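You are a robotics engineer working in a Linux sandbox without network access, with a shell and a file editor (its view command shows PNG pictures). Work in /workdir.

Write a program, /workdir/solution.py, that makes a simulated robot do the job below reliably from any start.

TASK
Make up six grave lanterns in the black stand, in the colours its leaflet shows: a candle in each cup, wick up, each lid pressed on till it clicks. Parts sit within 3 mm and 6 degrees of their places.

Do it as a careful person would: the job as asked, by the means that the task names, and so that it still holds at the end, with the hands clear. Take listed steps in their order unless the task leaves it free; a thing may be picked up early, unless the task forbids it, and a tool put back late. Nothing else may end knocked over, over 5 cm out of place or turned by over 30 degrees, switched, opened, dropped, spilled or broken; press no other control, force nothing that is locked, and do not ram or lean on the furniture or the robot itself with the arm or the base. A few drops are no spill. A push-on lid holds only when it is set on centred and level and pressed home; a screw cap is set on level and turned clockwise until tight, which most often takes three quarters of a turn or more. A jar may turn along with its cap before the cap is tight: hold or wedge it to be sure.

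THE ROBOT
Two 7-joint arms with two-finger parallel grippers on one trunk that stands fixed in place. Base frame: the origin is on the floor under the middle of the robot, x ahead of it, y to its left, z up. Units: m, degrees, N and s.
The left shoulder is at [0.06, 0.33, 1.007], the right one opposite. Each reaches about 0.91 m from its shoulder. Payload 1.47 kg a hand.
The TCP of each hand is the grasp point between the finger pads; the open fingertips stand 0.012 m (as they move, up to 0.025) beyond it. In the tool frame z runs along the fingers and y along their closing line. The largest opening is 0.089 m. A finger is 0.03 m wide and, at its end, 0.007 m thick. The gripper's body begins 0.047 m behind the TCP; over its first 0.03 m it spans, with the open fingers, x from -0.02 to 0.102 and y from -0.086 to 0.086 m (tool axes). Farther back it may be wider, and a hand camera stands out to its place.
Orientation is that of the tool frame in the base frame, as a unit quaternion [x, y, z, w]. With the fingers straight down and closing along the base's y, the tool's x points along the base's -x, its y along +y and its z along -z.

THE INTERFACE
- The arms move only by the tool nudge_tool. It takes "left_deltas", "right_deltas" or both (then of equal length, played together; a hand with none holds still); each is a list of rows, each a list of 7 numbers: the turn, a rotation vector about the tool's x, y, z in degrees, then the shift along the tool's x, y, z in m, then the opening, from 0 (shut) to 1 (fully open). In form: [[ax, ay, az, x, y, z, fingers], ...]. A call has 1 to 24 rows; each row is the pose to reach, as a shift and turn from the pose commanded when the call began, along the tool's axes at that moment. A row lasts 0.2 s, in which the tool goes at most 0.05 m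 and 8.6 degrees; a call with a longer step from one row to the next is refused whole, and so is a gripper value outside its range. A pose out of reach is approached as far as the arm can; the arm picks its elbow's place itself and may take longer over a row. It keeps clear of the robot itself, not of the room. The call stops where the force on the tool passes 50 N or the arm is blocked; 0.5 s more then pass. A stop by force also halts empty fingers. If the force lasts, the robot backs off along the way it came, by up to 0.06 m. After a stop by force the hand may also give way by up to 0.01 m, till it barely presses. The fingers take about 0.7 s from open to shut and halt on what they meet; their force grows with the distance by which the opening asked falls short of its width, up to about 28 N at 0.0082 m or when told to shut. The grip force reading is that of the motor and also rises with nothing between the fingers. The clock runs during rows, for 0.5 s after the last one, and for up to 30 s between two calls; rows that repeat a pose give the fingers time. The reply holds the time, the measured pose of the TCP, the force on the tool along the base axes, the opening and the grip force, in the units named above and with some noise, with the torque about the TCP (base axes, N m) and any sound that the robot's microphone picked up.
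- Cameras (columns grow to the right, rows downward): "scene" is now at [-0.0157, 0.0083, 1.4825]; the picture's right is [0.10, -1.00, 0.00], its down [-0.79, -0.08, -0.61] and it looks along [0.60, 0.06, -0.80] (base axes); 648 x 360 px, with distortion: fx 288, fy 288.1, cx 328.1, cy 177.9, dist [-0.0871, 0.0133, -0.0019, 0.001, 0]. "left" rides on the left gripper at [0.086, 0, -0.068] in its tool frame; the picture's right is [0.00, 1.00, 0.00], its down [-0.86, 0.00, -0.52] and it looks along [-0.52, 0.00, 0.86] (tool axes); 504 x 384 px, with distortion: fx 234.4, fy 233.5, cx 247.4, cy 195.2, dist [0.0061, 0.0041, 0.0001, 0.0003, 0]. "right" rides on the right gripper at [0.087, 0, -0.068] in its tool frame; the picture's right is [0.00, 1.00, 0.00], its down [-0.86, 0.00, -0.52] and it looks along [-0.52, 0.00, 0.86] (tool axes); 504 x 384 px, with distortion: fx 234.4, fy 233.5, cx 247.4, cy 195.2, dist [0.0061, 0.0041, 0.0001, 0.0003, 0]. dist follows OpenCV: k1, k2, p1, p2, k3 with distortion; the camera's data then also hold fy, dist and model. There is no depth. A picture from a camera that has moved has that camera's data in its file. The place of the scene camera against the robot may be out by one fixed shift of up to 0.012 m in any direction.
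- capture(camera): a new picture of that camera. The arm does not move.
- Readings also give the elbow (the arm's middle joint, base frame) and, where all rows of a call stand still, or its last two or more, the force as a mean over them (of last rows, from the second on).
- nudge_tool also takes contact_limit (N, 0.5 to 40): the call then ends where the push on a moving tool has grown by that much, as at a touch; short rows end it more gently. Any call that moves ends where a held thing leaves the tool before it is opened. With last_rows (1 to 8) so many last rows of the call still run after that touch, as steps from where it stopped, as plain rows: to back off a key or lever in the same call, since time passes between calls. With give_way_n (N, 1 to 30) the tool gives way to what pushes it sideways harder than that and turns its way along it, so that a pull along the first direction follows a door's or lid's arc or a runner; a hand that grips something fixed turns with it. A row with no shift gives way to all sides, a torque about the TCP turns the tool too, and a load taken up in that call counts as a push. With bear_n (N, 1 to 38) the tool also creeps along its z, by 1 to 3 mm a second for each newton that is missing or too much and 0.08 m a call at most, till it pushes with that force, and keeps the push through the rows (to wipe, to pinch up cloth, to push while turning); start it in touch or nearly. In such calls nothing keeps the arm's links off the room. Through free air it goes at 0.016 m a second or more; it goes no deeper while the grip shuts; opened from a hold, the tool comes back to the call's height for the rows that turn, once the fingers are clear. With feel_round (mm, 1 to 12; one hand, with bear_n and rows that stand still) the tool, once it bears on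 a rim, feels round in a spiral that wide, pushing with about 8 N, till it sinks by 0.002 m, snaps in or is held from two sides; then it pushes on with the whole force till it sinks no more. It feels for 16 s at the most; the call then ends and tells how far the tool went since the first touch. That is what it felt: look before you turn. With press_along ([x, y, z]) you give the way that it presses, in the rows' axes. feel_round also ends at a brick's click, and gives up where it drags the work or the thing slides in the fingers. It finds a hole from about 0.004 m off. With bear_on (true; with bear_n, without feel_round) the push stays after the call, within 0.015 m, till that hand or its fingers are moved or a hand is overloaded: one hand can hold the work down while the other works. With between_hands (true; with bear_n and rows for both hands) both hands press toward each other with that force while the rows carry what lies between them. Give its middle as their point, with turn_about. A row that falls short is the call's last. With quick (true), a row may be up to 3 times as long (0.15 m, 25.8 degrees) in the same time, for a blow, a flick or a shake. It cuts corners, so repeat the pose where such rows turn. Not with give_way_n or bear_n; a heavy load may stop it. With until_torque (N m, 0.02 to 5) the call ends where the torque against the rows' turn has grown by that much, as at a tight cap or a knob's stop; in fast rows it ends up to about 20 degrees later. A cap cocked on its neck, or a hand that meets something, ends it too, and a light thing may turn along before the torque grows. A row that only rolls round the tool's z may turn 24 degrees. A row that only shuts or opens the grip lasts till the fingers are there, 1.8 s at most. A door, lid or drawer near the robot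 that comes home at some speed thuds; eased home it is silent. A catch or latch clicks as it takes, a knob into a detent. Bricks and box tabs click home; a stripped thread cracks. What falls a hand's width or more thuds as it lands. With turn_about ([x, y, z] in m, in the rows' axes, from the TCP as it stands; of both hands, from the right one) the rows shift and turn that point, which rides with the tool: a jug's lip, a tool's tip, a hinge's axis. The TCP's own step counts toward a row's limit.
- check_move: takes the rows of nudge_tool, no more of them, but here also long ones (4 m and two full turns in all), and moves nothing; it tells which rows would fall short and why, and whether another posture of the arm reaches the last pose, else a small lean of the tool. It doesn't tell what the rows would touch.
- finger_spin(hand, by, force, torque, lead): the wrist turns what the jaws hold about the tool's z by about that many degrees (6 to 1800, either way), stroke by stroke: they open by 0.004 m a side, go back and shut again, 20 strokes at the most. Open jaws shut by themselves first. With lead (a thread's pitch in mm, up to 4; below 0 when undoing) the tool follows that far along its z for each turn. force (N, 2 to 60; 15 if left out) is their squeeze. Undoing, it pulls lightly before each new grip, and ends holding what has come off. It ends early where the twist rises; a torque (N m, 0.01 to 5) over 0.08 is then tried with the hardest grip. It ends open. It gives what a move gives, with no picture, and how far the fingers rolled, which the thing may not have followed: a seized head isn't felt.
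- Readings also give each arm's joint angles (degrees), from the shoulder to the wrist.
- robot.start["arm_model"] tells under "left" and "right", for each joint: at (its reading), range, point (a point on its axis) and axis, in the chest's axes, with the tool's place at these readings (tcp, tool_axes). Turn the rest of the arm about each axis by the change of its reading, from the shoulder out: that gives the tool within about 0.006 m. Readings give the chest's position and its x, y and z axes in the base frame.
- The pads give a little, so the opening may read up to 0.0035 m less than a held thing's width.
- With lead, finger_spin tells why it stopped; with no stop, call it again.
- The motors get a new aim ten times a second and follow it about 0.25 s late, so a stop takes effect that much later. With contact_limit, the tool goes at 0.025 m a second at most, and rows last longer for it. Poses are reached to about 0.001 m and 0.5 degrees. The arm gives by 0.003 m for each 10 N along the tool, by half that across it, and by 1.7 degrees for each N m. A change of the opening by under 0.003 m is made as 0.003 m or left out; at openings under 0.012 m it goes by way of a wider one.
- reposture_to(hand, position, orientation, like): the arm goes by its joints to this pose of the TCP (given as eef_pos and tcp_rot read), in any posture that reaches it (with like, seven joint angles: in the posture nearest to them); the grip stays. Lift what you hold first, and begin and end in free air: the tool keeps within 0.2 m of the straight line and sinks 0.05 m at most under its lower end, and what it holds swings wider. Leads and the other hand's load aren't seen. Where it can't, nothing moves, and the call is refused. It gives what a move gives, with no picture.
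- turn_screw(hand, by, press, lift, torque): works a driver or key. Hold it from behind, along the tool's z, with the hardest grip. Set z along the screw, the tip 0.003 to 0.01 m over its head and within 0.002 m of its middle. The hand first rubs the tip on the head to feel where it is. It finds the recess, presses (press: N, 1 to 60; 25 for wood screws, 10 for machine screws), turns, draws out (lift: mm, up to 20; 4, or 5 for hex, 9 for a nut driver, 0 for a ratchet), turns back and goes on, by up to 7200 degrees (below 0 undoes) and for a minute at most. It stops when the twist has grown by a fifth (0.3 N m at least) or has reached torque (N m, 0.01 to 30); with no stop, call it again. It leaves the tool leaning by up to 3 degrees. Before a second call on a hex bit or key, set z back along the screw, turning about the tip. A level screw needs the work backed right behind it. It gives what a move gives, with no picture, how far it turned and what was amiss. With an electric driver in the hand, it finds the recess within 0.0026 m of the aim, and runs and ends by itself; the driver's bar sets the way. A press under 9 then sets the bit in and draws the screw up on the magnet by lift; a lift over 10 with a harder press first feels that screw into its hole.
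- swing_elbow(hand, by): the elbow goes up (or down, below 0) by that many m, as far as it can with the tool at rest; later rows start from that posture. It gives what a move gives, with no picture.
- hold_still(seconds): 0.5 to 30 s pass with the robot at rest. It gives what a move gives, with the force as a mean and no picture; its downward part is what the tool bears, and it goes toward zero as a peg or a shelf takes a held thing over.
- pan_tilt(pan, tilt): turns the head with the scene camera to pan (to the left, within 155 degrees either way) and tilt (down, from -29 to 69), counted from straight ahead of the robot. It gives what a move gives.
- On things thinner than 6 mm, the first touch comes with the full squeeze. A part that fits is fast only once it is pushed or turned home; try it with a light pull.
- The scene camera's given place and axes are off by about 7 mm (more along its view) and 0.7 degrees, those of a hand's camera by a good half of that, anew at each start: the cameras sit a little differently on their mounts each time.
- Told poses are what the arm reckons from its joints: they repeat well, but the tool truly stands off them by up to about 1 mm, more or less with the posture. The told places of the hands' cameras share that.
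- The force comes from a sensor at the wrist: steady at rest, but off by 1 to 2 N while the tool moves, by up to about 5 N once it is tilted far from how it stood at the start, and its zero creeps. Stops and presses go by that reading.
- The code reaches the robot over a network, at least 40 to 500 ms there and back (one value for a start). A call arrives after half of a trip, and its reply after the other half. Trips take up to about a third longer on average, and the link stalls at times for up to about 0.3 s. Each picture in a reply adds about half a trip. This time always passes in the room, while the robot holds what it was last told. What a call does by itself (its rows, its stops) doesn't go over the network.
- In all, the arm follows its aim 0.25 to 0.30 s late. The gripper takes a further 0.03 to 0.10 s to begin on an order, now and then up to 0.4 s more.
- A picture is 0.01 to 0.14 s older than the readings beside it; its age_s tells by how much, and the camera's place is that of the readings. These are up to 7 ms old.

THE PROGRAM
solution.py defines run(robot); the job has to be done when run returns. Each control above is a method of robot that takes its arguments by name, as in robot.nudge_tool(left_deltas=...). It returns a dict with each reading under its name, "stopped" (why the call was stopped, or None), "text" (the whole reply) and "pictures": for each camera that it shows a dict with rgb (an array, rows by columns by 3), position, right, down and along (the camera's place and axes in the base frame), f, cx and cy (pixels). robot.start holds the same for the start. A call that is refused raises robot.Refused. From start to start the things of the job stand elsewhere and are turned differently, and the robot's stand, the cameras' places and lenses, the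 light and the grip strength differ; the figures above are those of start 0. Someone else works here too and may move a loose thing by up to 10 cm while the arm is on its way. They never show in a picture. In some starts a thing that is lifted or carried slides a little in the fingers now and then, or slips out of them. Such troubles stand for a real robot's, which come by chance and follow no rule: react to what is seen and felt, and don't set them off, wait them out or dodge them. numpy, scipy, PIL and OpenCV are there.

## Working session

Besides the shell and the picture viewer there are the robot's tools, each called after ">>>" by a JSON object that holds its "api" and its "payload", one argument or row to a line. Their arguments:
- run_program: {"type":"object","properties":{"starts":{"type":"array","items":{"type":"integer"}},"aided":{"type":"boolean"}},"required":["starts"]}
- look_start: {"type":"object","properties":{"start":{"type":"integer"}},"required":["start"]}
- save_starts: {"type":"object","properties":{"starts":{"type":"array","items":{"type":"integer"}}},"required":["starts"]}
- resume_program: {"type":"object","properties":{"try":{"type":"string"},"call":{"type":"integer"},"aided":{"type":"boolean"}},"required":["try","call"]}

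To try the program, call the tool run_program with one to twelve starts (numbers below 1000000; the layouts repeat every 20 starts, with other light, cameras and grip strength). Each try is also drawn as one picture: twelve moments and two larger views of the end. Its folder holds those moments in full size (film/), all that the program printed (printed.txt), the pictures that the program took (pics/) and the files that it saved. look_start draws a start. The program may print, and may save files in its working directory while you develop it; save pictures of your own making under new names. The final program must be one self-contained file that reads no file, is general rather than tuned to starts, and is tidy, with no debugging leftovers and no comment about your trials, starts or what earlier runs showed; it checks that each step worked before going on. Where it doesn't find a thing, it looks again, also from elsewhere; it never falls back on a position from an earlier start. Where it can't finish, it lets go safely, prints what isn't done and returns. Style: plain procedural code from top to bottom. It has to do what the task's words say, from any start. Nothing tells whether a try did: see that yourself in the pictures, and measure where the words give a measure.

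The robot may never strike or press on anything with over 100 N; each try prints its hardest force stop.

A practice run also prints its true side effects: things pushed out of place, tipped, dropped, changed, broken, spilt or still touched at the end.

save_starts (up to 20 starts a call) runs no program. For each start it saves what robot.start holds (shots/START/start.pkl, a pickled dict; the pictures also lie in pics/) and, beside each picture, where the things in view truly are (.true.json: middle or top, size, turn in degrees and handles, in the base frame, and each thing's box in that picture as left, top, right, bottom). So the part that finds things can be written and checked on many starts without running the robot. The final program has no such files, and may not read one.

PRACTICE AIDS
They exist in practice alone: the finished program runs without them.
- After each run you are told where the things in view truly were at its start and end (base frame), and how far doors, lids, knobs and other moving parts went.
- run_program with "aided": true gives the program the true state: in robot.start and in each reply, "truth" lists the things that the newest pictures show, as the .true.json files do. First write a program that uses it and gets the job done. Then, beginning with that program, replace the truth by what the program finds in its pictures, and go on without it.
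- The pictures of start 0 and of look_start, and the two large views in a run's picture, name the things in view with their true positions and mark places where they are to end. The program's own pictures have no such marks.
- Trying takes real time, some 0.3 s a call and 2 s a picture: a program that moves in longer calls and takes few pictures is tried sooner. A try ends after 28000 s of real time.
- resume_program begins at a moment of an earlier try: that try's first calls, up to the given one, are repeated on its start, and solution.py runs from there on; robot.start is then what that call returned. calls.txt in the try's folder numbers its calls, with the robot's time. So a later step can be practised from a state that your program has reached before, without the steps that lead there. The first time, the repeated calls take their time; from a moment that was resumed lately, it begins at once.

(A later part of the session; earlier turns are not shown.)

```bash
cd /workdir/dev; cat p6_job.py
```

```text
# ---------------------------------------------------------------- taking and placing

LIGHT_PULL, LANTERN_WEIGHT = 0.007, 1.3
CLOSE_REACHES = (0.008, 0.006, 0.004, 0.003, 0.002)
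PROBES = 0.0018 * np.array([(0, 0, 0), (0, 0, 0), (1, 0, 0), (-1, 0, 0), (0, 1, 0), (0, -1, 0), (2, 0, 0), (-2, 0, 0)])


def without(parts, part):
    return [other for other in parts if other is not part]


def sight(job, picture, part, reaches=CLOSE_REACHES):
    """A resting part as a close picture shows it near where it is believed to be, or None."""
    others = without(resting_parts(job), part)
    seen = fit_part([picture], part, resting_freedom(part), reaches, others)
    score, share = match(picture, seen, unhidden(picture, seen, others))
    return seen if score > 0.33 and share > 0.3 else None


def still_there(job, picture, part):
    """Whether a part is where it was last seen, as far as a picture from right over it can tell."""
    if part.get("astray") or match(picture, part, unhidden(picture, part, without(resting_parts(job), part)))[1] < 0.45:
        return True
    seen = sight(job, picture, part)
    return bool(seen) and np.linalg.norm(middle(seen) - middle(part)) < 0.004


def hold(job, hand, part):
    place, axes = tool_pose(job, hand)
    job["held"][hand] = shifted(part, -axes.T @ place, axes.T)


def holding(job, hand):
    part = job["held"][hand]
    return bool(part) and job["reading"][hand + "_opening"] > job["opening"][hand] + 0.002


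def pick_up(job, hand, part, grip, height=0.07):
    """Take a part, looking at it from above and again before the fingers shut; tells whether it is held."""
    place, axes = grip
    width, lift = grip_width(part, axes), max(job["table"] + 0.115 - place[2], 0.065) * way_up(axes)
    job["opening"][hand] = width + PLAY_TAKE
    if not travel(job, hand, place + lift, axes, [grip]):
        return False
    picture = take_picture(job, hand)
    seen = sight(job, picture, part, CLOSE_REACHES[1:] if part.get("astray") else (0.02, 0.014, *CLOSE_REACHES))
    if not seen:
        job["loose"] = without(job["loose"], part)
        look_around(job, hand, place)
        return False
    believed = dict(part)
    part.update(right_way_round(picture, seen) if part.get("unsure") else seen, unsure=False)
    shift = (middle(part) - middle(believed)) * [1, 1, 0]
    if np.linalg.norm(shift) > 0.008 or part["axis"] @ believed["axis"] < 0.988:
        return False
    place = place + shift
    settle(job, hand, place + lift, axes)
    if follow(job, hand, [(place, axes)], step=0.005, contact_limit=5) and settle(job, hand, place, axes):
        if still_there(job, take_picture(job, hand), part):
            tare = job["reading"][hand + "_contact_force"][2]
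            if abs(set_fingers(job, hand, width - SQUEEZE[part["kind"]]) - width) < 0.0035:
                job["loose"] = without(job["loose"], part)
                hold(job, hand, dict(part, taken=(place, axes), tare=tare))
                return rise(job, hand, height) and holding(job, hand)
            set_fingers(job, hand, width + PLAY_TAKE)
    job["failed"][hand].append((place, axes))
    follow(job, hand, [(place + lift, axes)], step=0.02)
    look_around(job, hand, place)
    return False


def look_past_load(job, hand):
    """A picture with the held part masked out, after seeing in it whether that part has slid in the fingers."""
    picture = take_picture(job, hand)
    part = shifted(job["held"][hand], *picture["tool"])
    freedom = held_freedom(part, *picture["tool"])
    fits = [fit_part([picture], part, freedom, CLOSE_REACHES),
            fit_part([picture], part, 3 * freedom, (0.016, 0.016, 0.012, *CLOSE_REACHES))]
    scores = [match(picture, fit, picture["clear"])[0] for fit in fits]
    seen = fits[scores[1] > scores[0] + 0.1]
    slid = np.linalg.norm(middle(seen) - middle(part)) > 0.002 or seen["axis"] @ part["axis"] < 0.9992
    if slid and max(scores) > 0.45:
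        hold(job, hand, seen)
    picture["clear"] = picture["clear"] * (1 - shadow(picture, [surface(seen)], 3))
    return picture


def carrying_pose(job, hand, foot, axes):
    """The tool pose nearest to axes that holds the part upright with its foot at a place."""
    held = job["held"][hand]
    axes = tilting(axes @ held["axis"]).T @ axes
    return foot - axes @ held["foot"], axes


def let_go(job, hand):
    part, job["held"][hand] = job["held"][hand], None
    set_fingers(job, hand, grip_width(part) + PLAY_LEAVE)
    rise(job, hand, HEIGHT[part["kind"]] - TIP_HEIGHT[part["kind"]] + 0.03)


def lower_in(job, hand, base, axes):
    """Lower the held part into the ring or cup, or onto the cup, at base; tells whether it went all the way."""
    kind = job["held"][hand]["kind"]
    goal, axes = carrying_pose(job, hand, base + SEAT_HEIGHT[kind] * UP, axes)
    over = goal + (MOUTH_HEIGHT[kind] - SEAT_HEIGHT[kind] + 0.005) * UP
    above = np.r_[over[:2], max(tool_pose(job, hand)[0][2], over[2])]
    if kind == "candle":
        tips = np.vstack([finger[0] for finger in finger_blocks(WIDTH[kind])]) @ axes[2]
        goal[2] = base[2] + HEIGHT["cup"] - tips.min() + 0.004
    if follow(job, hand, [(above, axes), (over, axes)], step=0.015) and settle(job, hand, over, axes):
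        follow(job, hand, [(goal - 0.004 * UP, axes)], step=0.002, contact_limit=5)
        if tool_pose(job, hand)[0][2] < goal[2] + 0.003 or (kind == "lid" and clicked(job)):
            return True
    follow(job, hand, [(above, axes)], step=0.01)
    return False


def seated(job, pictures, part, least=0.3):
    """Whether the pictures show a part in its place in the stand."""
    if part["kind"] == "candle":
        disc = part["foot"] + HEIGHT["candle"] * UP + 0.011 * circle(16)
        return np.mean([sample(picture["white"], project(picture, disc)) for picture in pictures]) > least
    others = resting_parts(job)
    seen = fit_part(pictures, part, np.diag([0.004, 0.004, 0.001, 0, 0, 0]), CLOSE_REACHES, others)
    return agreement(pictures, seen, others, 0.25) > least and np.linalg.norm(middle(seen) - middle(part)) < 0.005


def locate_seat(job, pictures, seat):
    """Where the pictures show a seat's floor to be, by its ring or by what stands in it; None if they don't."""
    stack = job["stacks"][seat]
    if stack:
        mark, others = stack[2 if len(stack) == 3 else 0], resting_parts(job)
        seen = fit_part(pictures, mark, resting_freedom(mark), CLOSE_REACHES, others)
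        shown = agreement(pictures, seen, others, 0.25) > 0.35
        return np.r_[seen["foot"][:2], seat_place(job, seat)[2]] if shown else None
    chosen, stand = np.repeat(np.arange(len(SEATS)) == seat, 28), job["stand"].copy()
    for reach in (12, 7, 4, 3):
        traces = [trace_rings(picture, stand, reach) for picture in pictures]
        stand[:2] += 0.01 * least_squares(lambda shift: np.concatenate([shift] + [
            soften(misfit(picture, ring_points(stand) + [*0.01 * shift, 0], trace)[chosen], reach / 4)
            for picture, trace in zip(pictures, traces)]), np.zeros(2)).x
    if max(ring_share(picture, stand, chosen) for picture in pictures) < 0.5:
        return None
    return seat_place(job, seat) + (stand - job["stand"])[:3]


def move_stand(job, stand):
    job["stand"] = stand
    for seat, stack in enumerate(job["stacks"]):
        for part in stack:
            part["foot"] = seat_place(job, seat) + SEAT_HEIGHT[part["kind"]] * UP


def follow_stand(job, pictures):
    """Bring the stand's pose up to date with the pictures, even if it has been moved; tells whether they show it."""
    def misses(stand):
        expected = stand[:3] + SEATS[seats] @ turn("z", stand[3]).T
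        return 1000 * soften(expected - [found[seat] for seat in seats], 0.001).ravel()

    before = job["stand"]
    for search in (False, True):
        move_stand(job, search_stand(job, pictures, [job["table"]]) if search else before)
        for _ in range(2):
            found = [locate_seat(job, pictures, seat) for seat in range(len(SEATS))]
            seats = [seat for seat, place in enumerate(found) if place is not None]
            if len(seats) > 1:
                move_stand(job, least_squares(misses, job["stand"]).x)
        if len(seats) > 3:
            return True
    move_stand(job, before)
    return False


def inspect_stand(job):
    """Look at the stand from several sides, and note what is in its place, what is not, and what has fallen onto it."""
    hand = HANDS[int(job["stand"][1] < 0)]
    pictures = views_of(job, hand, job["stand"][:3] + 0.08 * UP, ((0.27, 0, 30), (0.27, -50, 15), (0.27, 50, 15)))
    job["doubt"] = False
    if not (pictures and follow_stand(job, pictures)):
        return
    for seat, stack in enumerate(job["stacks"]):
        for layer, part in list(enumerate(stack))[2 * (len(stack) == 3):]:
            part["astray"] = not seated(job, pictures, part)
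            if part["astray"] and not part.get("clicked"):
                del stack[layer:]
        for colour in LAYERS[seat][len(stack):]:
            part = new_part(colour, seat_place(job, seat) + SEAT_HEIGHT[KIND[colour]] * UP)
            if colour not in missing(job) or not seated(job, pictures, part, SURE):
                break
            stack.append(part)
    review(job, pictures)
    for colour in sorted(set(missing(job))):
        part = find_stray(job, pictures, colour)
        if part and part["score"] > SURE:
            job["loose"].append(dict(part, unsure=True, astray=True))


def approach_seat(job, hand, seat):
    """Carry the held part to where the camera sees a seat past it; tells whether it got there."""
    held = job["held"][hand]
    lean = lean_in_grip(held["axis"])
    for _ in range(4):
        (cost,), (heading,) = seat_table(job, hand, held["kind"], seat, np.array([lean]))
        mouth = seat_place(job, seat) + (MOUTH_HEIGHT[held["kind"]] + 0.005) * UP
        place, axes = carrying_pose(job, hand, mouth, attitude(heading, lean))
        short = place - 0.04 * attitude(heading, 0)[:, 0] + 0.02 * UP
        for _ in range(20):
            short[2] += 0.005 * (room_at(job, surface(shifted(held, short, axes), 8)).min() < 0.018)
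        if cost > 3 * TOO_COSTLY or not holding(job, hand):
            return False
        if travel(job, hand, short, axes, [(place, axes)]):
            return holding(job, hand)
    return False


def put_in(job, hand, seat):
    """Carry the held part to a seat and leave it there; where it meets a rim, look again and try beside that."""
    colour, kind = job["held"][hand]["colour"], job["held"][hand]["kind"]
    for probe in PROBES:
        if not approach_seat(job, hand, seat):
            return False
        base, axes = locate_seat(job, [look_past_load(job, hand)], seat), tool_pose(job, hand)[1]
        if base is None or np.linalg.norm(base - seat_place(job, seat)) > 0.008:
            job["doubt"] = True
            return False
        job["heard"] = ""
        if holding(job, hand) and lower_in(job, hand, base + attitude(heading_lean(axes)[0], 0) @ probe, axes):
            let_go(job, hand)
            part = dict(new_part(colour, base + SEAT_HEIGHT[kind] * UP), clicked=kind == "lid" and clicked(job))
            job["stacks"][seat].append(part)
            job["doubt"] = not seated(job, [take_picture(job, hand)], part)
            return True
    return False


def clicked(job):
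    return "snap" in job["heard"] or "click" in job["heard"]


def press_lid(job, seat):
    """Press on the top of a lid with shut fingers, harder each time, till it clicks; tells whether it did."""
    lid = job["stacks"][seat][2]
    hand, place, axes = press_pose(job, lid["foot"] + HEIGHT["lid"] * UP, job["stacks"][seat])
    job["opening"][hand] = 0.0
    if not travel(job, hand, place + 0.03 * UP, axes, [(place, axes)]):
        return False
    set_fingers(job, hand, 0.0)
    job["heard"] = ""
    if settle(job, hand, place + 0.010 * UP, axes):
        touched = not follow(job, hand, [(place - 0.005 * UP, axes)], step=0.002, contact_limit=4)
        if touched and tool_pose(job, hand)[0][2] < place[2] + 0.004:
            for force in (15, 25, 38):
                if not clicked(job):
                    send(job, hand, np.zeros((8, 6)), bear_n=force, press_along=(-axes[2]).tolist())
    follow(job, hand, [(place + 0.04 * UP, axes)], step=0.015)
    lid["clicked"] = clicked(job)
    return lid["clicked"]


def reseat_lid(job, seat):
    """Try a silent lid with a light pull: if its lantern comes along it is fast, and otherwise it is set on anew."""
    stack = job["stacks"][seat]
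    lid = stack[2]
    lid["astray"] = True
    _, hand, grip = choose_grip(job, lid)
    lifted = pick_up(job, hand, lid, grip, LIGHT_PULL)
    note(job, job["robot"].hold_still(seconds=1.0))
    if lifted and job["held"][hand]["tare"] - job["reading"][hand + "_contact_force"][2] > LANTERN_WEIGHT / 2:
        rise(job, hand, -LIGHT_PULL)
        let_go(job, hand)
        lid["clicked"] = True
    elif job["held"][hand]:
        stack.pop()
        if not (rise(job, hand, 0.04) and put_in(job, hand, seat)):
            recover(job, hand)


def fasten_lid(job, seat):
    """Press a lid home; if it stays silent, have it looked at, and set it on anew every second time."""
    job["presses"][seat] += 1
    if not press_lid(job, seat):
        if job["presses"][seat] % 2 == 0:
            reseat_lid(job, seat)
        job["doubt"] = True


# ---------------------------------------------------------------- putting right what has gone astray

def set_down(job, hand):
    """Leave the held part on a free spot of the table, upright if the grip allows it."""
    look_past_load(job, hand)
    for place, axes in [*resting_poses(job, hand), job["held"][hand]["taken"]]:
        if not holding(job, hand) or travel(job, hand, place + 0.05 * UP, axes, [(place, axes)]):
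            break
    here, axes = tool_pose(job, hand)
    bottom = np.r_[here[:2], place[2] - 0.02]
    if holding(job, hand) and not follow(job, hand, [(bottom, axes)], step=0.003, contact_limit=4):
        part = shifted(job["held"][hand], *tool_pose(job, hand))
        if part["axis"][2] > 0.9:
            part.update(foot=np.r_[part["foot"][:2], job["table"]], axis=UP)
        part["foot"] += (job["table"] - surface(part)[:, 2].min()) * UP
        let_go(job, hand)
        job["loose"].append(dict(part, astray=False, handy=True, unsure=True))


def recover(job, hand):
    """Put away what the hand holds, or look for it if it has slipped out."""
    if holding(job, hand):
        set_down(job, hand)
    if job["held"][hand] and not holding(job, hand):
        job["held"][hand], place = None, tool_pose(job, hand)[0]
        rise(job, hand, 0.05)
        look_around(job, hand, place)


def hand_over(job, giver):
    """Pass a part that is held by its foot to the other hand, which takes it by its top."""
    taker, meeting = OTHER[giver], np.array([0.45, 0.0, SURVEY_HEIGHT - 0.03])
    kind = job["held"][giver]["kind"]
    ways = {hand: [(meeting + [0, 0.16 * SIDE[hand], 0], attitude(-90 * SIDE[hand], lean)) for lean in (10, 90)]
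            for hand in HANDS}
    ways[taker].append((ways[taker][1][0], ways[taker][1][1] @ turn("z", 90 * SIDE[giver])))
    park(job, giver)
    job["opening"][taker] = WIDTH[kind] + 0.025
    job["out"].update(HANDS)
    if holding(job, giver) and follow(job, giver, [*ways[giver], (meeting, ways[giver][1][1])]):
        look_past_load(job, giver)
        part = shifted(job["held"][giver], *tool_pose(job, giver))
        axes = ways[taker][2][1]
        axes = axes @ tilting(-part["axis"] @ axes)
        place = part["foot"] + (TIP_HEIGHT[kind] + fingertip(WIDTH[kind])) * part["axis"]
        back = (place + 0.07 * part["axis"], axes)
        if reachable(job, taker, [*ways[taker], (place, axes)]):
            facing = follow(job, taker, [*ways[taker], back])
            if facing and follow(job, taker, [(place, axes)], step=0.004, contact_limit=5):
                hold(job, taker, part)
                taken = abs(set_fingers(job, taker, WIDTH[kind] - SQUEEZE[kind]) - WIDTH[kind]) < 0.0035
                empty = giver if taken else taker
                job["held"][empty] = None
                set_fingers(job, empty, WIDTH[kind] + 0.025)
            follow(job, taker, [back], step=0.015)
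            follow(job, taker, [*ways[taker][::-1], rest_pose(taker)])
    follow(job, giver, ways[giver][:1])
    for hand in HANDS:
        park(job, hand)


def make_handy(job, part):
    """Bring a fallen or awkward part nearer to standing upright on a free spot, or clear away one that hems it in."""
    part["tries"] = part.get("tries", 0) + 1
    near = [other for other in job["loose"] if not apart(other, [part], 0.085)]
    for part in sorted(near, key=lambda other: np.linalg.norm(middle(other) - middle(part))):
        cost, hand, grip = choose_grip(job, part)
        if cost < 2 * TOO_COSTLY:
            if pick_up(job, hand, part, grip) and job["held"][hand]["axis"][2] > 0.95:
                hand_over(job, hand)
            break
    for hand in HANDS:
        recover(job, hand)


# ---------------------------------------------------------------- the job

def next_move(job):
    """The next move of the first step of the leaflet for which there are open seats and parts, or None."""
    for layer, seats in STEPS:
        seats = [seat for seat in seats if len(job["stacks"][seat]) == layer]
        move = choose_move(job, layer, seats) if seats else None
        if move:
            return move
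    return None


def assemble(job):
    """Each time round, do the most pressing thing: look, put right, press, or place the next part."""
    searches, rescues, checked = 0, 0, False
    for _ in range(120):
        if any(job["held"].values()):
            return
        unpressed = [seat for seat, stack in enumerate(job["stacks"])
                     if len(stack) == 3 and not stack[2].get("clicked") and job["presses"][seat] < 5]
        astray = [part for part in job["loose"]
                  if (part.get("astray") or not upright(part)) and part.get("tries", 0) < 12]
        searches = searches if missing(job) else 0
        if job["doubt"]:
            inspect_stand(job)
        elif missing(job) and searches < len(SPREADS):
            review(job, fly_over(job, SPREADS[searches]))
            searches += 1
        elif astray and rescues < 40:
            make_handy(job, min(astray, key=lambda part: part.get("tries", 0)))
            rescues += 1
            if all(upright(part) for part in job["loose"]):
                searches = 0
        elif unpressed:
            fasten_lid(job, unpressed[0])
        elif move := next_move(job):
            hand, part, checked = move["hand"], move["part"], False
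            if move["cost"] > TOO_COSTLY and not part.get("handy") and part.get("tries", 0) < 3:
                make_handy(job, part)
            elif move["cost"] > 3 * TOO_COSTLY:
                return
            elif not (pick_up(job, hand, part, move["grip"]) and put_in(job, hand, move["seat"])):
                recover(job, hand)
        elif checked:
            return
        else:
            job["doubt"] = checked = True


def report(job):
    undone = []
    for seat, stack in enumerate(job["stacks"]):
        name = f"lantern {seat % 3 + 1} of the {('upper', 'lower')[seat // 3]} tier"
        if len(stack) < 3:
            undone.append(f"{name} lacks its " + ", ".join([f"{PATTERN[seat]} cup", "candle", "lid"][len(stack):]))
        elif not stack[2].get("clicked"):
            undone.append(f"the lid of {name} has not clicked")
        elif stack[2].get("astray"):
            undone.append(f"{name} is not seen in its place")
    print("Not done: " + "; ".join(undone) + "." if undone else "All six lanterns are made up, and each lid clicked.")


def run(robot):
    job = {"robot": robot, "reading": robot.start, "heard": "", "out": set(), "doubt": False, "tint": {},
           "opening": dict.fromkeys(HANDS, FULL_OPENING), "held": dict.fromkeys(HANDS),
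           "mount": dict.fromkeys(HANDS, np.zeros(9)), "loose": [], "stacks": [[] for _ in SEATS],
           "presses": [0] * len(SEATS), "failed": {hand: [] for hand in HANDS}}
    if survey(job):
        assemble(job)
    for hand in list(job["out"]):
        park(job, hand)
    report(job)
```

```bash
cd /workdir/dev; cat p5_round.py; cat dbg.py; cat t15.py; cat data.py; cat brief.sh; ls ../runs | tail -8
```

```text
# ---------------------------------------------------------------- getting about and looking round

SURVEY_HEIGHT = 1.09
SURVEY_VIEWS = ((0.54, 0.14, 24), (0.42, 0.14, 12), (0.66, 0.14, 31),
                (0.68, 0.42, 33), (0.54, 0.42, 24), (0.42, 0.42, 12))
SPREADS = (0.0, -0.07, 0.09)
REST_POSTURE = [-85, 35, 90, 110, -30, 60, 20]
SURE = 0.6


def reachable(job, hand, poses):
    place, axes = tool_pose(job, hand)
    rows = [[*map(float, step), 1.0] for step in steps_to(poses, place, axes)]
    try:
        return "fall short" not in job["robot"].check_move(**{hand + "_deltas": rows})["text"]
    except job["robot"].Refused:
        return False


def arrived(job, hand, place, axes):
    now, now_axes = tool_pose(job, hand)
    return np.linalg.norm(now - place) < 0.004 and np.abs(now_axes - axes).max() < 0.04


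def rest_pose(hand):
    return np.array([0.48, 0.62 * SIDE[hand], SURVEY_HEIGHT]), attitude(35 * SIDE[hand], 15)


def unwind(job, hand):
    """Go to the resting place in the posture from which the arm reaches the whole table."""
    place, axes = rest_pose(hand)
    try:
        note(job, job["robot"].reposture_to(hand=hand, position=place.tolist(), like=REST_POSTURE,
                                            orientation=Rotation.from_matrix(axes).as_quat().tolist()))
    except job["robot"].Refused:
        follow(job, hand, [(place, axes)])


def park(job, hand):
    for _ in range(2):
        if follow(job, hand, find_way(job, hand, *rest_pose(hand))):
            unwind(job, hand)
            break
    job["out"].discard(hand)


def rise(job, hand, height):
    place, axes = tool_pose(job, hand)
    return follow(job, hand, [(place + height * UP, axes)], step=0.02)


def travel(job, hand, place, axes, onward=()):
    """Go to a pose over the things on the table, provided that the poses onward from it are in reach as well."""
    if OTHER[hand] in job["out"]:
        park(job, OTHER[hand])
    way = find_way(job, hand, place, axes)
    if not reachable(job, hand, [*way, *onward]):
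        park(job, hand)
        way = find_way(job, hand, place, axes)
        if not reachable(job, hand, [*way, *onward]):
            job["failed"][hand].append([*way, *onward][-1])
            return False
    job["out"].add(hand)
    return follow(job, hand, way) and (arrived(job, hand, place, axes) or settle(job, hand, place, axes))


def views_of(job, hand, target, views):
    """Pictures of a place from each (distance, swing, lean) that the hand can get to."""
    if not job["held"][hand]:
        job["opening"][hand] = FULL_OPENING
    return [take_picture(job, hand) for view in views if travel(job, hand, *view_pose(job, hand, target, *view))]


def fly_over(job, spread=0.0):
    """Pictures of the whole table from high above; spread moves the views sideways."""
    pictures = []
    for hand in list(job["out"]):
        park(job, hand)
    for hand in HANDS:
        job["opening"][hand] = FULL_OPENING
        for x, y, lean in SURVEY_VIEWS:
            place = np.array([x, (y + spread) * SIDE[hand], SURVEY_HEIGHT])
            follow(job, hand, [(place, attitude(0.5 * bearing(hand, place), lean))])
            pictures.append(take_picture(job, hand))
        follow(job, hand, [rest_pose(hand)])
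    return pictures


def missing(job):
    """The colours of the parts that the job needs and whose place isn't known, one entry for each."""
    colours = [colour for layers in LAYERS for colour in layers]
    for part in resting_parts(job) + [part for part in job["held"].values() if part]:
        colours.remove(part["colour"])
    return colours


def review(job, pictures, fallen=True):
    """Strike off the loose parts that the pictures show to be gone, and look for all that are missing."""
    def stays(part):
        matches = [match(picture, part, unhidden(picture, part, known)) for picture in showing(pictures, middle(part))]
        scores = [score for score, seen in matches if seen > 0.6]
        return len(scores) < 2 or max(scores) > 0.5
    known = resting_parts(job)
    job["loose"] = [part for part in job["loose"] if stays(part)]
    for part in find_parts(job, pictures, sorted(set(missing(job))), resting_parts(job), fallen):
        if part["score"] > SURE and part["colour"] in missing(job):
            job["loose"].append(dict(part, unsure=fallen))


def look_around(job, hand, place):
    target = np.r_[place[:2], job["table"]]
    review(job, views_of(job, hand, target, ((0.32, 0, 30), (0.32, -60, 5), (0.32, 60, 5))))
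    job["doubt"] = job["doubt"] or bool(missing(job))


def survey(job):
    """Find the stand, parts and obstacles, and calibrate the hands' cameras; tells whether the stand was found."""
    for hand in HANDS:
        rise(job, hand, max(SURVEY_HEIGHT - tool_pose(job, hand)[0][2], 0))
        unwind(job, hand)
    for spread in SPREADS:
        pictures = fly_over(job, spread)
        job["stand"] = search_stand(job, pictures, np.arange(0.68, 0.82, 0.01))
        calibrate(job, pictures)
        job.update(table=job["stand"][2], loose=[])
        review(job, pictures, fallen=False)
        map_clutter(job, pictures)
        close = [picture for hand in HANDS for picture in
                 views_of(job, hand, job["stand"][:3] + 0.04 * UP, ((0.22, 0, 30), (0.25, -60, 15), (0.25, 65, 15)))]
        calibrate(job, close + pictures)
        if len(close) > 3 and min(ring_share(picture, job["stand"]) for picture in close) > 0.6:
            job.update(table=job["stand"][2], loose=[])
            review(job, pictures + close, fallen=False)
            if missing(job):
                pictures += fly_over(job, spread + 0.08)
                review(job, pictures + close)
            map_clutter(job, pictures + close)
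            return True
    return False


# ---- dev wrappers
import pickle as _pk, time as _time, traceback as _tb
_LOG=[];_OUT=[];_DEPTH=[0];_JOB=[None]
def _fmt(v):
        if 'robot' in v: return ''
        if 'image' in v: return 'pic%d'%v.get('n',-1)
        if 'foot' in v: return '%s@%s%s%s'%(v['colour'],_fmt(v['foot']),'' if v['axis'][2]>.9999 else '^'+str(v['axis'].round(2)),' s%.2f'%v['score'] if 'score' in v else '')
        if 'cost' in v: return '%s seat%s cost%.1f %s'%(v['hand'],v.get('seat'),v['cost'],_fmt(v.get('part')))
    if isinstance(v,np.ndarray):
        if v.shape==(3,3): return 'h%.0f/l%.0f'%tuple(heading_lean(v))
        return '('+','.join('%.1f'%(x*1000) for x in v.ravel()[:3])+(' %.1f'%v[3] if v.size==4 else '')+')'
    if isinstance(v,(list,tuple)): return '['+' '.join(_fmt(x) for x in v[:8])+']' if not(v and isinstance(v[0],dict) and 'image' in v[0]) else 'pics%s'%[p['n'] for p in v]
    if isinstance(v,(float,np.floating)): return '%.3f'%v
    return str(v)
def _say(*a): _OUT.append('  '*_DEPTH[0]+' '.join(map(str,a)))
def _wrap(name,post=None,args=True):
    f=globals().get(name)
    if f is None: return
    def g(*a,**k):
        i=len(_OUT);_say(name,*([_fmt(x) for x in a] if args else []));_DEPTH[0]+=1
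        try: r=f(*a,**k)
        finally: _DEPTH[0]-=1
        _OUT[i]+=' -> '+_fmt(r)+(' | '+post(r,*a) if post else '');return r
    globals()[name]=g
_tp=take_picture
def take_picture(job,hand):
    robot=job['robot'];_JOB[0]=job
    class R:
        def hold_still(s,**k): return robot.hold_still(**k)
        def capture(s,camera):
            r=robot.capture(camera=camera);p=dict(r['pictures'][camera]);p['png']=cv2.imencode('.png',p.pop('rgb'))[1]
            p.update(cam=hand,tag=_tb.extract_stack()[-4].name,truth=r.get('truth',[]),reading={k:v for k,v in job['reading'].items() if k not in('pictures','truth','text')},state=_pk.dumps({k:v for k,v in job.items() if k not in('robot','reading','clutter','bare')}));_LOG.append(p);return r
    job['robot']=R()
    try: p=_tp(job,hand)
    finally: job['robot']=robot
    p['n']=len(_LOG)-1;return p
_note=note
def note(job,reply):
    if reply['stopped'] and 'as much as was asked' not in reply['stopped']: _say('!! STOP t',reply['time'],reply['stopped'][:160])
    if reply.get('heard'): _say('heard t',reply['time'],reply['heard'])
    return _note(job,reply)
_fo=follow
def follow(job,hand,poses,step=0.035,**o):
    r=_fo(job,hand,poses,step,**o)
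    if o: _say('guarded',r,'left %.1f'%((tool_pose(job,hand)[0]-poses[-1][0])[2]*1000),job['reading'][hand+'_contact_force'],'t',job['reading']['time'],'J',np.round(job['reading'][hand+'_joint angles']).astype(int))
    return r
_se=send
def send(job,hand,steps,**o):
    if 'bear_n' in o:_say('bear',o['bear_n'])
    return _se(job,hand,steps,**o)
_sf=set_fingers
def set_fingers(job,hand,o):
    c=o<job['opening'][hand] and o>0;r=_sf(job,hand,o)
    if c:_say('grip %.1f'%(r*1000))
    return r
_re=reachable
def reachable(*a):
    r=_re(*a)
    if not r:_say('!! unreachable',a[1],_fmt(a[2][-1]),np.round(a[0]['reading'][a[1]+'_joint angles']))
    return r
_tr=travel
def travel(*a):
    r=_tr(*a)
    if not r:_say('!! travel failed',*map(_fmt,a[:4]))
    return r
_lp=look_past_load
def look_past_load(job,hand):
    h=job['held'][hand];p=_lp(job,hand);g=job['held'][hand]
    if g is not h and g:_say('!! slid pic',p['n'],_fmt(g['foot']-h['foot']),'%.1f deg'%np.degrees(np.arccos(min(1,g['axis']@h['axis']))))
    return p
def _sg(r,job,pic,part,*a):
    o=without(resting_parts(job),part);q=r or part
    return _fmt(q['foot']-part['foot'])+' m%.2f/%.2f'%match(pic,q,unhidden(pic,q,o))+' pic%d'%pic['n']+('' if r else ' !!')
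def _ls(r,job,pics,seat):
    if r is None: return '!!' if len(pics)==1 else ''
    st=job['stacks'][seat];d=r-seat_place(job,seat)
    if st: m=st[2 if len(st)==3 else 0];q=agreement(pics,dict(m,foot=np.r_[r[:2],m['foot'][2]]),resting_parts(job),.25)
    else: q=ring_share(pics[0],job['stand']+[*d,0],np.repeat(np.arange(6)==seat,28))
    return _fmt(d)+' q%.2f'%q
_bad=lambda r,*a:'' if r else '!!'
_wrap('sight',_sg,False);_wrap('locate_seat',_ls)
_wrap('calibrate',lambda r,job,pics:_fmt(job['stand'])+str([(job['mount'][h]*1000).round(1).tolist() for h in HANDS])+str([round(float(ring_share(p,job['stand'])),2) for p in pics[:6]]),False)
_wrap('review',lambda r,job,*a:'missing %s min %.2f'%(missing(job),min([p.get('score',1) for p in job['loose']]+[1]))+' '+_fmt([p for p in job['loose'] if not upright(p)]))
for _n in('pick_up','put_in','lower_in','press_lid','follow_stand'): _wrap(_n,_bad)
def _sd(r,job,pics,part,*a):
    if part['kind']=='candle': q='%s'%[round(float(sample(p['white'],project(p,part['foot']+.064*UP+.011*circle(16))).mean()),2) for p in pics]
    else:
        o=resting_parts(job);s=fit_part(pics,part,np.diag([.004,.004,.001,0,0,0]),CLOSE_REACHES,o);q='a%.2f d%.1f'%(agreement(pics,s,o,.25),1000*np.linalg.norm(s['foot']-part['foot']))
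    return q+('' if r or a else ' !!')
_wrap('seated',_sd)
for _n in('choose_move','set_down','inspect_stand','look_around','recover','fly_over','choose_grip','make_handy','find_stray','top_mark','hand_over','reseat_lid'): _wrap(_n)
_run=run
def run(robot):
    t=_time.process_time()
    try: (globals().get('_test') or _run)(robot)
    except Exception: _OUT.append('!! '+_tb.format_exc()[-900:])
    finally:
        open('trace.txt','w').write('\n'.join(_OUT));job=_JOB[0] or {}
        _pk.dump(_LOG,open('log.pkl','wb'));_pk.dump({k:job[k].astype(np.float16) for k in('clutter','bare') if k in job},open('map.pkl','wb'))
        print('\n'.join(l.strip()[:110] if 'Traceback' not in l else l for l in _OUT if '!!' in l and 'slid' not in l and 'unreach' not in l)[-500:]);print('cpu %.0f pics %d'%(_time.process_time()-t,len(_LOG)))
from data import *
from scipy.optimize import least_squares
S=lib()
def fit(run,spread):
    job,P=load2(S,run,list(range(18)));job['held']={};P=P[12:]+P[:12];S.calibrate(job,P)
    by=[[p for p in P if p['camera']==h] for h in S.HANDS];rt=[S.trace_rings(p,job['stand'],2.5) for p in P];ft=[S.trace_fingers(o,4.5) for o in by]
    for p in P: p['L']=np.array([p['f'],p['fy'],p['cx'],p['cy'],*p['dist']])
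    first=job['stand'].copy();sp=np.r_[[.004]*3,[.007]*3,spread];out={}
    def res(v):
        st=first+v[:4]*[.03,.03,.03,10];E=dict(zip(S.HANDS,v[4:36].reshape(2,16)*sp));sg=.0004*v[36:].reshape(-1,3)
        for p,s in zip(P,sg):
            e=E[p['camera']];S.remount(p,e[:9],s);L=p['L'];p.update(f=L[0]*(1+e[9]),fy=L[1]*(1+e[9]),cx=L[2]+e[10],cy=L[3]+e[11],dist=L[4:]+[e[12],0,0,0,0])
        R=S.ring_points(st);a=np.concatenate([S.misfit(p,R,t) for p,t in zip(P,rt)]);b=[]
        for o,(pts,t),h in zip(by,ft,S.HANDS):
            pl,ax=o[0]['tool'];e=E[h];b.append(S.misfit(o[0],pl+pts+np.sign(pts@ax[:,1])[:,None]*ax[:,1]*e[13]/2+ax[:,2]*e[14]+ax[:,1]*e[15],t))
        b=np.concatenate(b);out.update(st=st,E=E,sag=sg.std()*1000,a=a[a!=0].std(),b=b.std());return np.r_[v,S.soften(a,.42),2.5*S.soften(b,.83)]
    r=least_squares(res,np.zeros(36+54),max_nfev=15);res(r.x);return r.cost,out
M={'none':{},'offset':{0:.002,1:.002,2:.002},'f':{3:.02},'lens':{3:.02,4:4,5:4,6:.02},'fingers':{7:.002,8:.002,9:.002}}
for run in sys.argv[1:]:
    for n,d in M.items():
        s=np.zeros(10);s[list(d)]=list(d.values());c,o=fit(run,s)
        print(run[9:],n,'cost %.0f'%c,'sag %.2f ring %.2f fing %.2f'%(o['sag'],o['a'],o['b']),(o['st'][:3]*1000).round(1),[(o['E'][h][6:]*np.r_[[1000]*3,100,1,1,100,[1000]*3])[list(d)].round(1).tolist() for h in S.HANDS],flush=True)
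import pickle,cv2,numpy as np,sys,glob
sys.path.insert(0,'/workdir')
from mont import mont
RUNS=['007_start10']+[f'009_start{s}' for s in (0,3,7,12,16,19,14,2)]
def log(run,tags=None):
    L=pickle.load(open(f'/workdir/runs/{run}/log.pkl','rb'))
    L=[p for p in L if tags is None or p['tag'] in tags or p['tag'].split()[0] in tags]
    for p in L: p['rgb']=cv2.imdecode(p['png'],1)
    return L
def bgr(p): return np.ascontiguousarray(p['rgb'][...,::-1])
import types
def lib():
    m=types.ModuleType('sol');src=''.join(open(f).read() for f in sorted(glob.glob('/workdir/dev/p[0-9]*.py'),key=lambda f:f.split('/')[-1].split('_')[0]));open('/workdir/tmp/lib.py','w').write(src);exec(compile(src,'/workdir/tmp/lib.py','exec'),m.__dict__);return m
def newjob(): return dict(tint={},mount={c:np.zeros(9) for c in('left','right','scene')},loose=[],stacks=[[] for _ in range(6)])
def pic(S,job,p):
    job["robot"]=types.SimpleNamespace(hold_still=lambda seconds:dict(p["reading"],stopped=None),capture=lambda camera:{'pictures':{camera:p}});job['reading']=p['reading'];return S.take_picture(job,p['cam'])
def tstand(L):
    t=[t for p in L for t in p['truth'] if 'stand' in t['name']][0];return np.array([*t['centre'][:2],t['foot_top_z'][0],t['yaw']])
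def show(p): return np.ascontiguousarray(p['image'][...,::-1].clip(0,255).astype(np.uint8))
np.set_printoptions(suppress=True,linewidth=200)

def tparts(L):
    out=[]
    for p in L:
        for t in p['truth']:
            k=t['name'].split()[-1]
            if k in('cup','candle','lid'):
                c={'candle':'white','lid':'gold'}.get(k,t['name'].split()[0]);f=np.array([*t['centre'][:2],t['foot_top_z'][0]])
                if all(np.linalg.norm(f-o['foot'])>.003 for o in out): out.append(dict(kind=k,colour=c,foot=f,axis=np.array([0,0,1.]),tilt=t['tilt'],centre=np.array(t['centre'])))
    return out
def loadrun(S,run,tags):
    CAL=pickle.load(open('/workdir/tmp/cal.pkl','rb'));job=newjob();job['stand'],job['mount'],job['tint']=CAL[run];job['table']=job['stand'][2]
    L=log(run,tags);return job,L,[pic(S,job,p) for p in L]
def crop(S,p,part,size=250,txt='',half=None,others=()):
    clear=S.unhidden(p,part,others);pts,n,f,w,seen=S.trace_part(p,part,.005,clear);px=S.project(p,pts);c=(px.min(0)+px.max(0))/2;h=half or (px.max(0)-px.min(0)).max()*.65;k=size/2/h
    M=np.array([[k,0,size/2-k*c[0]],[0,k,size/2-k*c[1]]]);im=cv2.warpAffine(show(p),M,(size,size),flags=cv2.INTER_CUBIC)
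    for a,b,ww,s in zip(px,px+f[:,None]*n,w,seen):
        cv2.circle(im,tuple((M@[*a,1]).round().astype(int).tolist()),1,(0,255,0) if s else (255,128,0),-1)
        if ww>.5: cv2.circle(im,tuple((M@[*b,1]).round().astype(int).tolist()),1,(255,0,255),-1)
    cv2.putText(im,txt,(2,12),0,.4,(0,255,255),1);return im
def load2(S,run,idx):
    L=pickle.load(open(f'/workdir/runs/{run}/log.pkl','rb'));idx=[i%len(L) for i in idx];job=pickle.loads(L[idx[-1]]['state']);job.update({k:v.astype(float) for k,v in pickle.load(open(f'/workdir/runs/{run}/map.pkl','rb')).items()})
    P=[];job['mount']={h:np.r_[m,0,0,0][:9] for h,m in job['mount'].items()}
    for i in idx: p=L[i];p['rgb']=cv2.imdecode(p['png'],1);P.append(dict(pic(S,job,p),n=i))
    return job,P
#!/bin/bash
for d in "$@"; do echo == $d; grep -E "TESTDROP|FAKEFLIP|flipped|^make_handy|choose_grip|hand_over|STOP|set_down|sight -> None|^review|find_stray|travel failed|seated.*!!|follow_stand.*!!|lower_in.*!!|  pick_up.*!!" /workdir/runs/$d/trace.txt | sed -E 's/pick_up.*/PUfail/; s/ -> None$//; s/pics\[[^]]*\]//; s/choose_grip.*->/g/; s/^ +//; s/make_handy  /MH /; s/set_down  (left|right) -> True \| /SD/; s/min [01].*//; s/; the commanded.*//; s/([0-9]{2,3})\.[0-9]([,)])/\1\2/g' | uniq | tr '\n' ';' | sed -E 's/!! (TESTDROP|FAKE)/\n&/g' | cut -c1-${W:-700}; echo; done
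032_start203
032_start205
032_start207
032_start208
033_start203
033_start205
033_start207
033_start208
```

```bash
cd /workdir/runs; ls 033_start207; grep -E "calibrate" 033_start20*/trace.txt | cut -c1-330; grep -E "pick_up|sight|locate_seat|guarded|lower_in|press_lid|slid" 033_start207/trace.txt | cut -c1-150 | head -70
```

```text
calls.txt
film
film.png
log.pkl
map.pkl
pics
printed.txt
solution.py
trace.txt
033_start203/trace.txt:calibrate -> None | (581.2,-86.3,741.8 -96.2)[[-1.3, 1.2, -0.1, -2.9, 0.8, -8.0, 0.1, -0.0, 0.2], [1.9, -1.8, 4.2, -1.5, -14.1, -0.1, -0.1, 0.0, -0.2]][1.0, 1.0, 1.0, 0.83, 0.91, 0.0]
033_start203/trace.txt:calibrate -> None | (581.6,-86.0,741.8 -96.1)[[-1.4, 1.3, -0.1, -3.5, 1.1, -7.4, 0.1, -0.0, 0.1], [1.6, -1.6, 4.6, -2.8, -14.0, -0.4, -0.1, 0.0, -0.1]][1.0, 1.0, 1.0, 1.0, 1.0, 1.0]
033_start205/trace.txt:calibrate -> None | (663.9,-20.6,732.7 -89.4)[[1.1, 2.4, -6.8, -4.4, -1.7, 2.7, 0.3, 0.4, -0.4], [-3.2, 6.8, 4.6, 8.5, -18.3, -0.5, -0.3, -0.4, 0.4]][1.0, 0.93, 1.0, 0.94, 1.0, 0.94]
033_start205/trace.txt:calibrate -> None | (664.1,-20.9,732.0 -89.4)[[1.3, 2.8, -6.7, -5.0, 0.7, 2.5, 0.8, -0.7, -0.3], [-3.4, 6.1, 4.5, 9.1, -20.9, -0.4, -0.8, 0.7, 0.3]][1.0, 1.0, 1.0, 1.0, 1.0, 1.0]
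033_start207/trace.txt:calibrate -> None | (629.4,34.8,742.2 -106.9)[[-0.6, 4.1, -4.7, 6.8, 3.5, -2.4, -0.1, 0.2, -0.9], [-0.9, 3.1, -6.2, -5.7, 3.5, -8.8, 0.1, -0.2, 0.8]][1.0, 0.93, 0.99, 0.95, 0.98, 0.97]
033_start207/trace.txt:calibrate -> None | (629.4,32.5,741.6 -107.0)[[-1.1, 4.6, -4.6, 4.4, 1.1, -2.7, -0.5, -1.4, -2.0], [-2.1, 2.6, -6.3, -2.5, -6.4, -9.5, 0.5, 1.4, 2.0]][1.0, 1.0, 1.0, 1.0, 1.0, 1.0]
033_start208/trace.txt:calibrate -> None | (654.2,17.7,739.4 -90.7)[[-1.1, -0.9, 1.0, 3.5, -0.7, 1.5, -0.1, 0.1, -0.1], [-1.0, -0.5, 0.7, -5.8, 4.5, -2.9, 0.1, -0.1, 0.1]][1.0, 0.9, 1.0, 0.98, 0.95, 0.92]
033_start208/trace.txt:calibrate -> None | (654.7,17.1,739.9 -90.7)[[-1.5, -0.9, 1.0, 1.8, -3.1, 1.4, -0.2, 0.1, -0.6], [-0.8, -0.1, 1.1, -7.6, 4.3, -2.8, 0.2, -0.1, 0.6]][1.0, 1.0, 1.0, 1.0, 1.0, 1.0]
pick_up  right blue@(563.3,233.5,740.4) s0.97 [(562.5,232.8,789.9) h38/l15] -> True | 
  sight -> blue@(564.1,233.9,740.2) s0.97 | (0.8,0.4,-0.1) m0.96/1.00 pic18
  guarded True left 0.4 [0.6, 0.9, -0.3] t 161.2 J [-112  -66  143   57   38   52   -4]
  sight -> blue@(563.5,233.7,740.3) s0.97 | (-0.6,-0.2,0.0) m0.87/0.93 pic19
  locate_seat  pics[20] 1 -> (667.2,20.1,787.6) | (-0.5,-0.8,0.0) q1.00
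  lower_in  right (667.2,20.1,787.6) h50/l15 -> True | 
    guarded True left 2.9 [-0.2, 0.1, 2.5] t 177.0 J [-127  -49  145   79   42   49  -45]
pick_up  left red@(526.7,318.0,740.3) s0.95 [(526.4,318.0,787.9) h-11/l5] -> False | !!
  sight -> red@(526.6,318.0,740.2) s0.95 | (-0.1,0.0,-0.2) m0.89/1.00 pic22
  guarded True left 0.3 [0.2, -0.1, 1.2] t 206.4 J [-71  47  75 129 -63  51  32]
  sight -> red@(525.4,318.3,740.1) s0.95 | (-1.2,0.3,-0.1) m0.81/0.93 pic23
pick_up  left red@(534.7,315.0,740.8) s0.97 [(534.5,314.9,788.4) h18/l5] -> True | 
  sight -> red@(534.5,315.3,740.6) s0.97 | (-0.2,0.4,-0.2) m0.88/1.00 pic27
  guarded True left 0.2 [0.0, -0.1, 1.2] t 251.7 J [-63  37  67 128 -55  45  59]
  sight -> red@(533.6,315.2,740.3) s0.97 | (-0.9,-0.1,-0.3) m0.76/0.92 pic28
  locate_seat  pics[29] 2 -> (644.2,-55.0,787.6) | (-0.1,0.6,0.0) q1.00
  lower_in  left (644.2,-55.0,787.6) h-53/l5 -> True | 
    guarded True left 2.3 [-1.7, 0.3, 4.2] t 274.3 J [  3  67  62  61 -56  74   1]
pick_up  left red@(593.4,393.1,739.1) s0.98 [(592.9,392.7,787.8) h37/l10] -> True | 
  sight -> red@(592.6,392.5,739.1) s0.98 | (-0.8,-0.6,-0.1) m0.94/1.00 pic31
  guarded True left -0.1 [-0.6, -0.4, 1.5] t 293.4 J [-58  39  56 117 -57  44  70]
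  sight -> red@(592.2,392.2,739.2) s0.98 | (-0.4,-0.3,0.1) m0.86/0.93 pic32
  locate_seat  pics[33] 0 -> (690.4,97.8,787.6) | (-0.7,0.4,0.0) q1.00
  lower_in  left (690.4,97.8,787.6) h40/l10 -> True | 
    guarded True left 1.4 [-0.5, -0.4, 2.5] t 314.2 J [ -8  56  51  73 -54  70  88]
pick_up  left yellow@(651.3,272.5,740.4) s0.96 [(650.7,272.6,789.1) h-6/l10] -> True | 
  sight -> yellow@(650.9,272.5,740.4) s0.96 | (-0.5,0.0,-0.1) m0.88/1.00 pic35
  guarded True left 0.0 [0.0, -1.1, 1.2] t 332.9 J [-45  52  61 104 -61  50  36]
  sight -> yellow@(650.4,272.8,740.0) s0.96 | (-0.5,0.3,-0.4) m0.81/0.93 pic36
  locate_seat  pics[37] 3 -> (613.9,121.2,763.6) | (-0.6,0.4,0.0) q1.00
  lower_in  left (613.9,121.2,763.6) h-21/l10 -> True | 
    guarded False left 3.0 [-0.6, -0.4, 1.7] t 354.8 J [-32  52  65 104 -61  53  36]
pick_up  right yellow@(482.2,221.6,740.5) s0.93 [(481.8,221.1,789.1) h53/l10] -> True | 
  sight -> yellow@(481.0,223.0,740.9) s0.93 | (-1.2,1.4,0.4) m0.96/1.00 pic39
  guarded True left -0.0 [0.7, 0.7, 0.0] t 381.3 J [ 22  61  49  75 -51  55  24]
  sight -> yellow@(479.8,222.0,742.0) s0.93 | (-1.2,-1.0,1.1) m0.77/0.90 pic40
  !! slid pic 41 (1.2,-0.2,-4.4) 0.6 deg
  locate_seat  pics[41] 5 -> (567.7,-30.0,763.6) | (-0.1,2.3,0.0) q0.92
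  lower_in  right (567.7,-30.0,763.6) h0/l10 -> False | !!
    guarded False left 14.0 [0.4, 0.5, -0.7] t 402.0 J [ -6  36  43 107 -44  44  61]
  locate_seat  pics[42] 5 -> (567.7,-30.2,763.6) | (-0.1,2.1,0.0) q0.88
  lower_in  right (567.7,-30.2,763.6) h1/l11 -> False | !!
    guarded False left 7.4 [0.5, 0.2, 0.2] t 417.4 J [ -6  36  42 107 -45  43  61]
  locate_seat  pics[43] 5 -> (567.4,-29.9,763.6) | (-0.3,2.4,0.0) q0.79
  lower_in  right (569.2,-29.9,763.6) h1/l10 -> False | !!
    guarded False left 16.4 [-0.6, 0.1, 0.1] t 432.0 J [ -6  36  43 106 -44  44  60]
  locate_seat  pics[44] 5 -> (567.6,-30.0,763.6) | (-0.1,2.2,0.0) q0.83
  lower_in  right (565.8,-30.0,763.6) h1/l11 -> False | !!
    guarded False left 7.5 [1.2, 0.1, 0.2] t 447.1 J [ -5  36  42 107 -44  44  61]
  locate_seat  pics[45] 5 -> (567.8,-30.2,763.6) | (0.1,2.1,0.0) q0.83
  lower_in  right (567.8,-32.0,763.6) h0/l11 -> False | !!
    guarded False left 7.5 [0.2, 2.9, -0.2] t 458.7 J [ -6  36  42 107 -44  43  60]
  locate_seat  pics[46] 5 -> (567.5,-30.1,763.6) | (-0.2,2.2,0.0) q0.88
  lower_in  right (567.5,-28.3,763.6) h1/l11 -> False | !!
    guarded False left 15.1 [-0.1, -0.3, -0.3] t 468.7 J [ -5  36  42 106 -43  44  60]
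  locate_seat  pics[47] 5 -> (567.6,-30.0,763.6) | (-0.2,2.2,0.0) q0.79
  lower_in  right (571.2,-30.0,763.6) h0/l11 -> False | !!
    guarded False left 17.7 [0.3, 0.3, -0.4] t 482.8 J [ -5  36  42 106 -43  45  60]
  locate_seat  pics[48] 5 -> (567.6,-30.1,763.6) | (-0.1,2.1,0.0) q0.75
  lower_in  right (564.0,-30.1,763.6) h0/l11 -> False | !!
    guarded False left 7.7 [2.1, 0.4, 0.2] t 497.8 J [ -5  36  41 107 -44  43  61]
    !! slid pic 49 (3.1,-0.2,0.0) 3.5 deg
    guarded False left 24.0 [0.5, 0.5, 0.2] t 509.1 J [ 18  55  43  82 -46  54  46]
pick_up  right yellow@(513.3,160.7,741.6) s0.93 [(512.7,160.4,790.2) h27/l10] -> True | 
  sight -> yellow@(512.5,159.5,742.0) s0.93 | (-0.8,-1.2,0.4) m0.94/1.00 pic50
  guarded True left -0.4 [0.9, 0.6, -0.2] t 524.5 J [ 18  53  42  84 -48  51  47]
  sight -> yellow@(510.9,159.1,742.9) s0.93 | (-1.6,-0.4,0.9) m0.84/0.92 pic51
  !! slid pic 52 (0.3,-0.1,-3.3) 0.4 deg
  locate_seat  pics[52] 5 -> (567.6,-30.3,763.6) | (-0.2,2.0,0.0) q0.96
  lower_in  right (567.6,-30.3,763.6) h0/l10 -> False | !!
```

>>> {"api": "save_starts", "payload": {
  "starts": [203,205,207,208,35]
}}

```text
shots/203: start.pkl, pics/000_scene.true.json, pics/000_right.true.json, pics/000_left.true.json
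shots/205: start.pkl, pics/000_scene.true.json, pics/000_right.true.json, pics/000_left.true.json
shots/207: start.pkl, pics/000_scene.true.json, pics/000_right.true.json, pics/000_left.true.json
shots/208: start.pkl, pics/000_scene.true.json, pics/000_right.true.json, pics/000_left.true.json
shots/35: start.pkl, pics/000_scene.true.json, pics/000_right.true.json, pics/000_left.true.json
```

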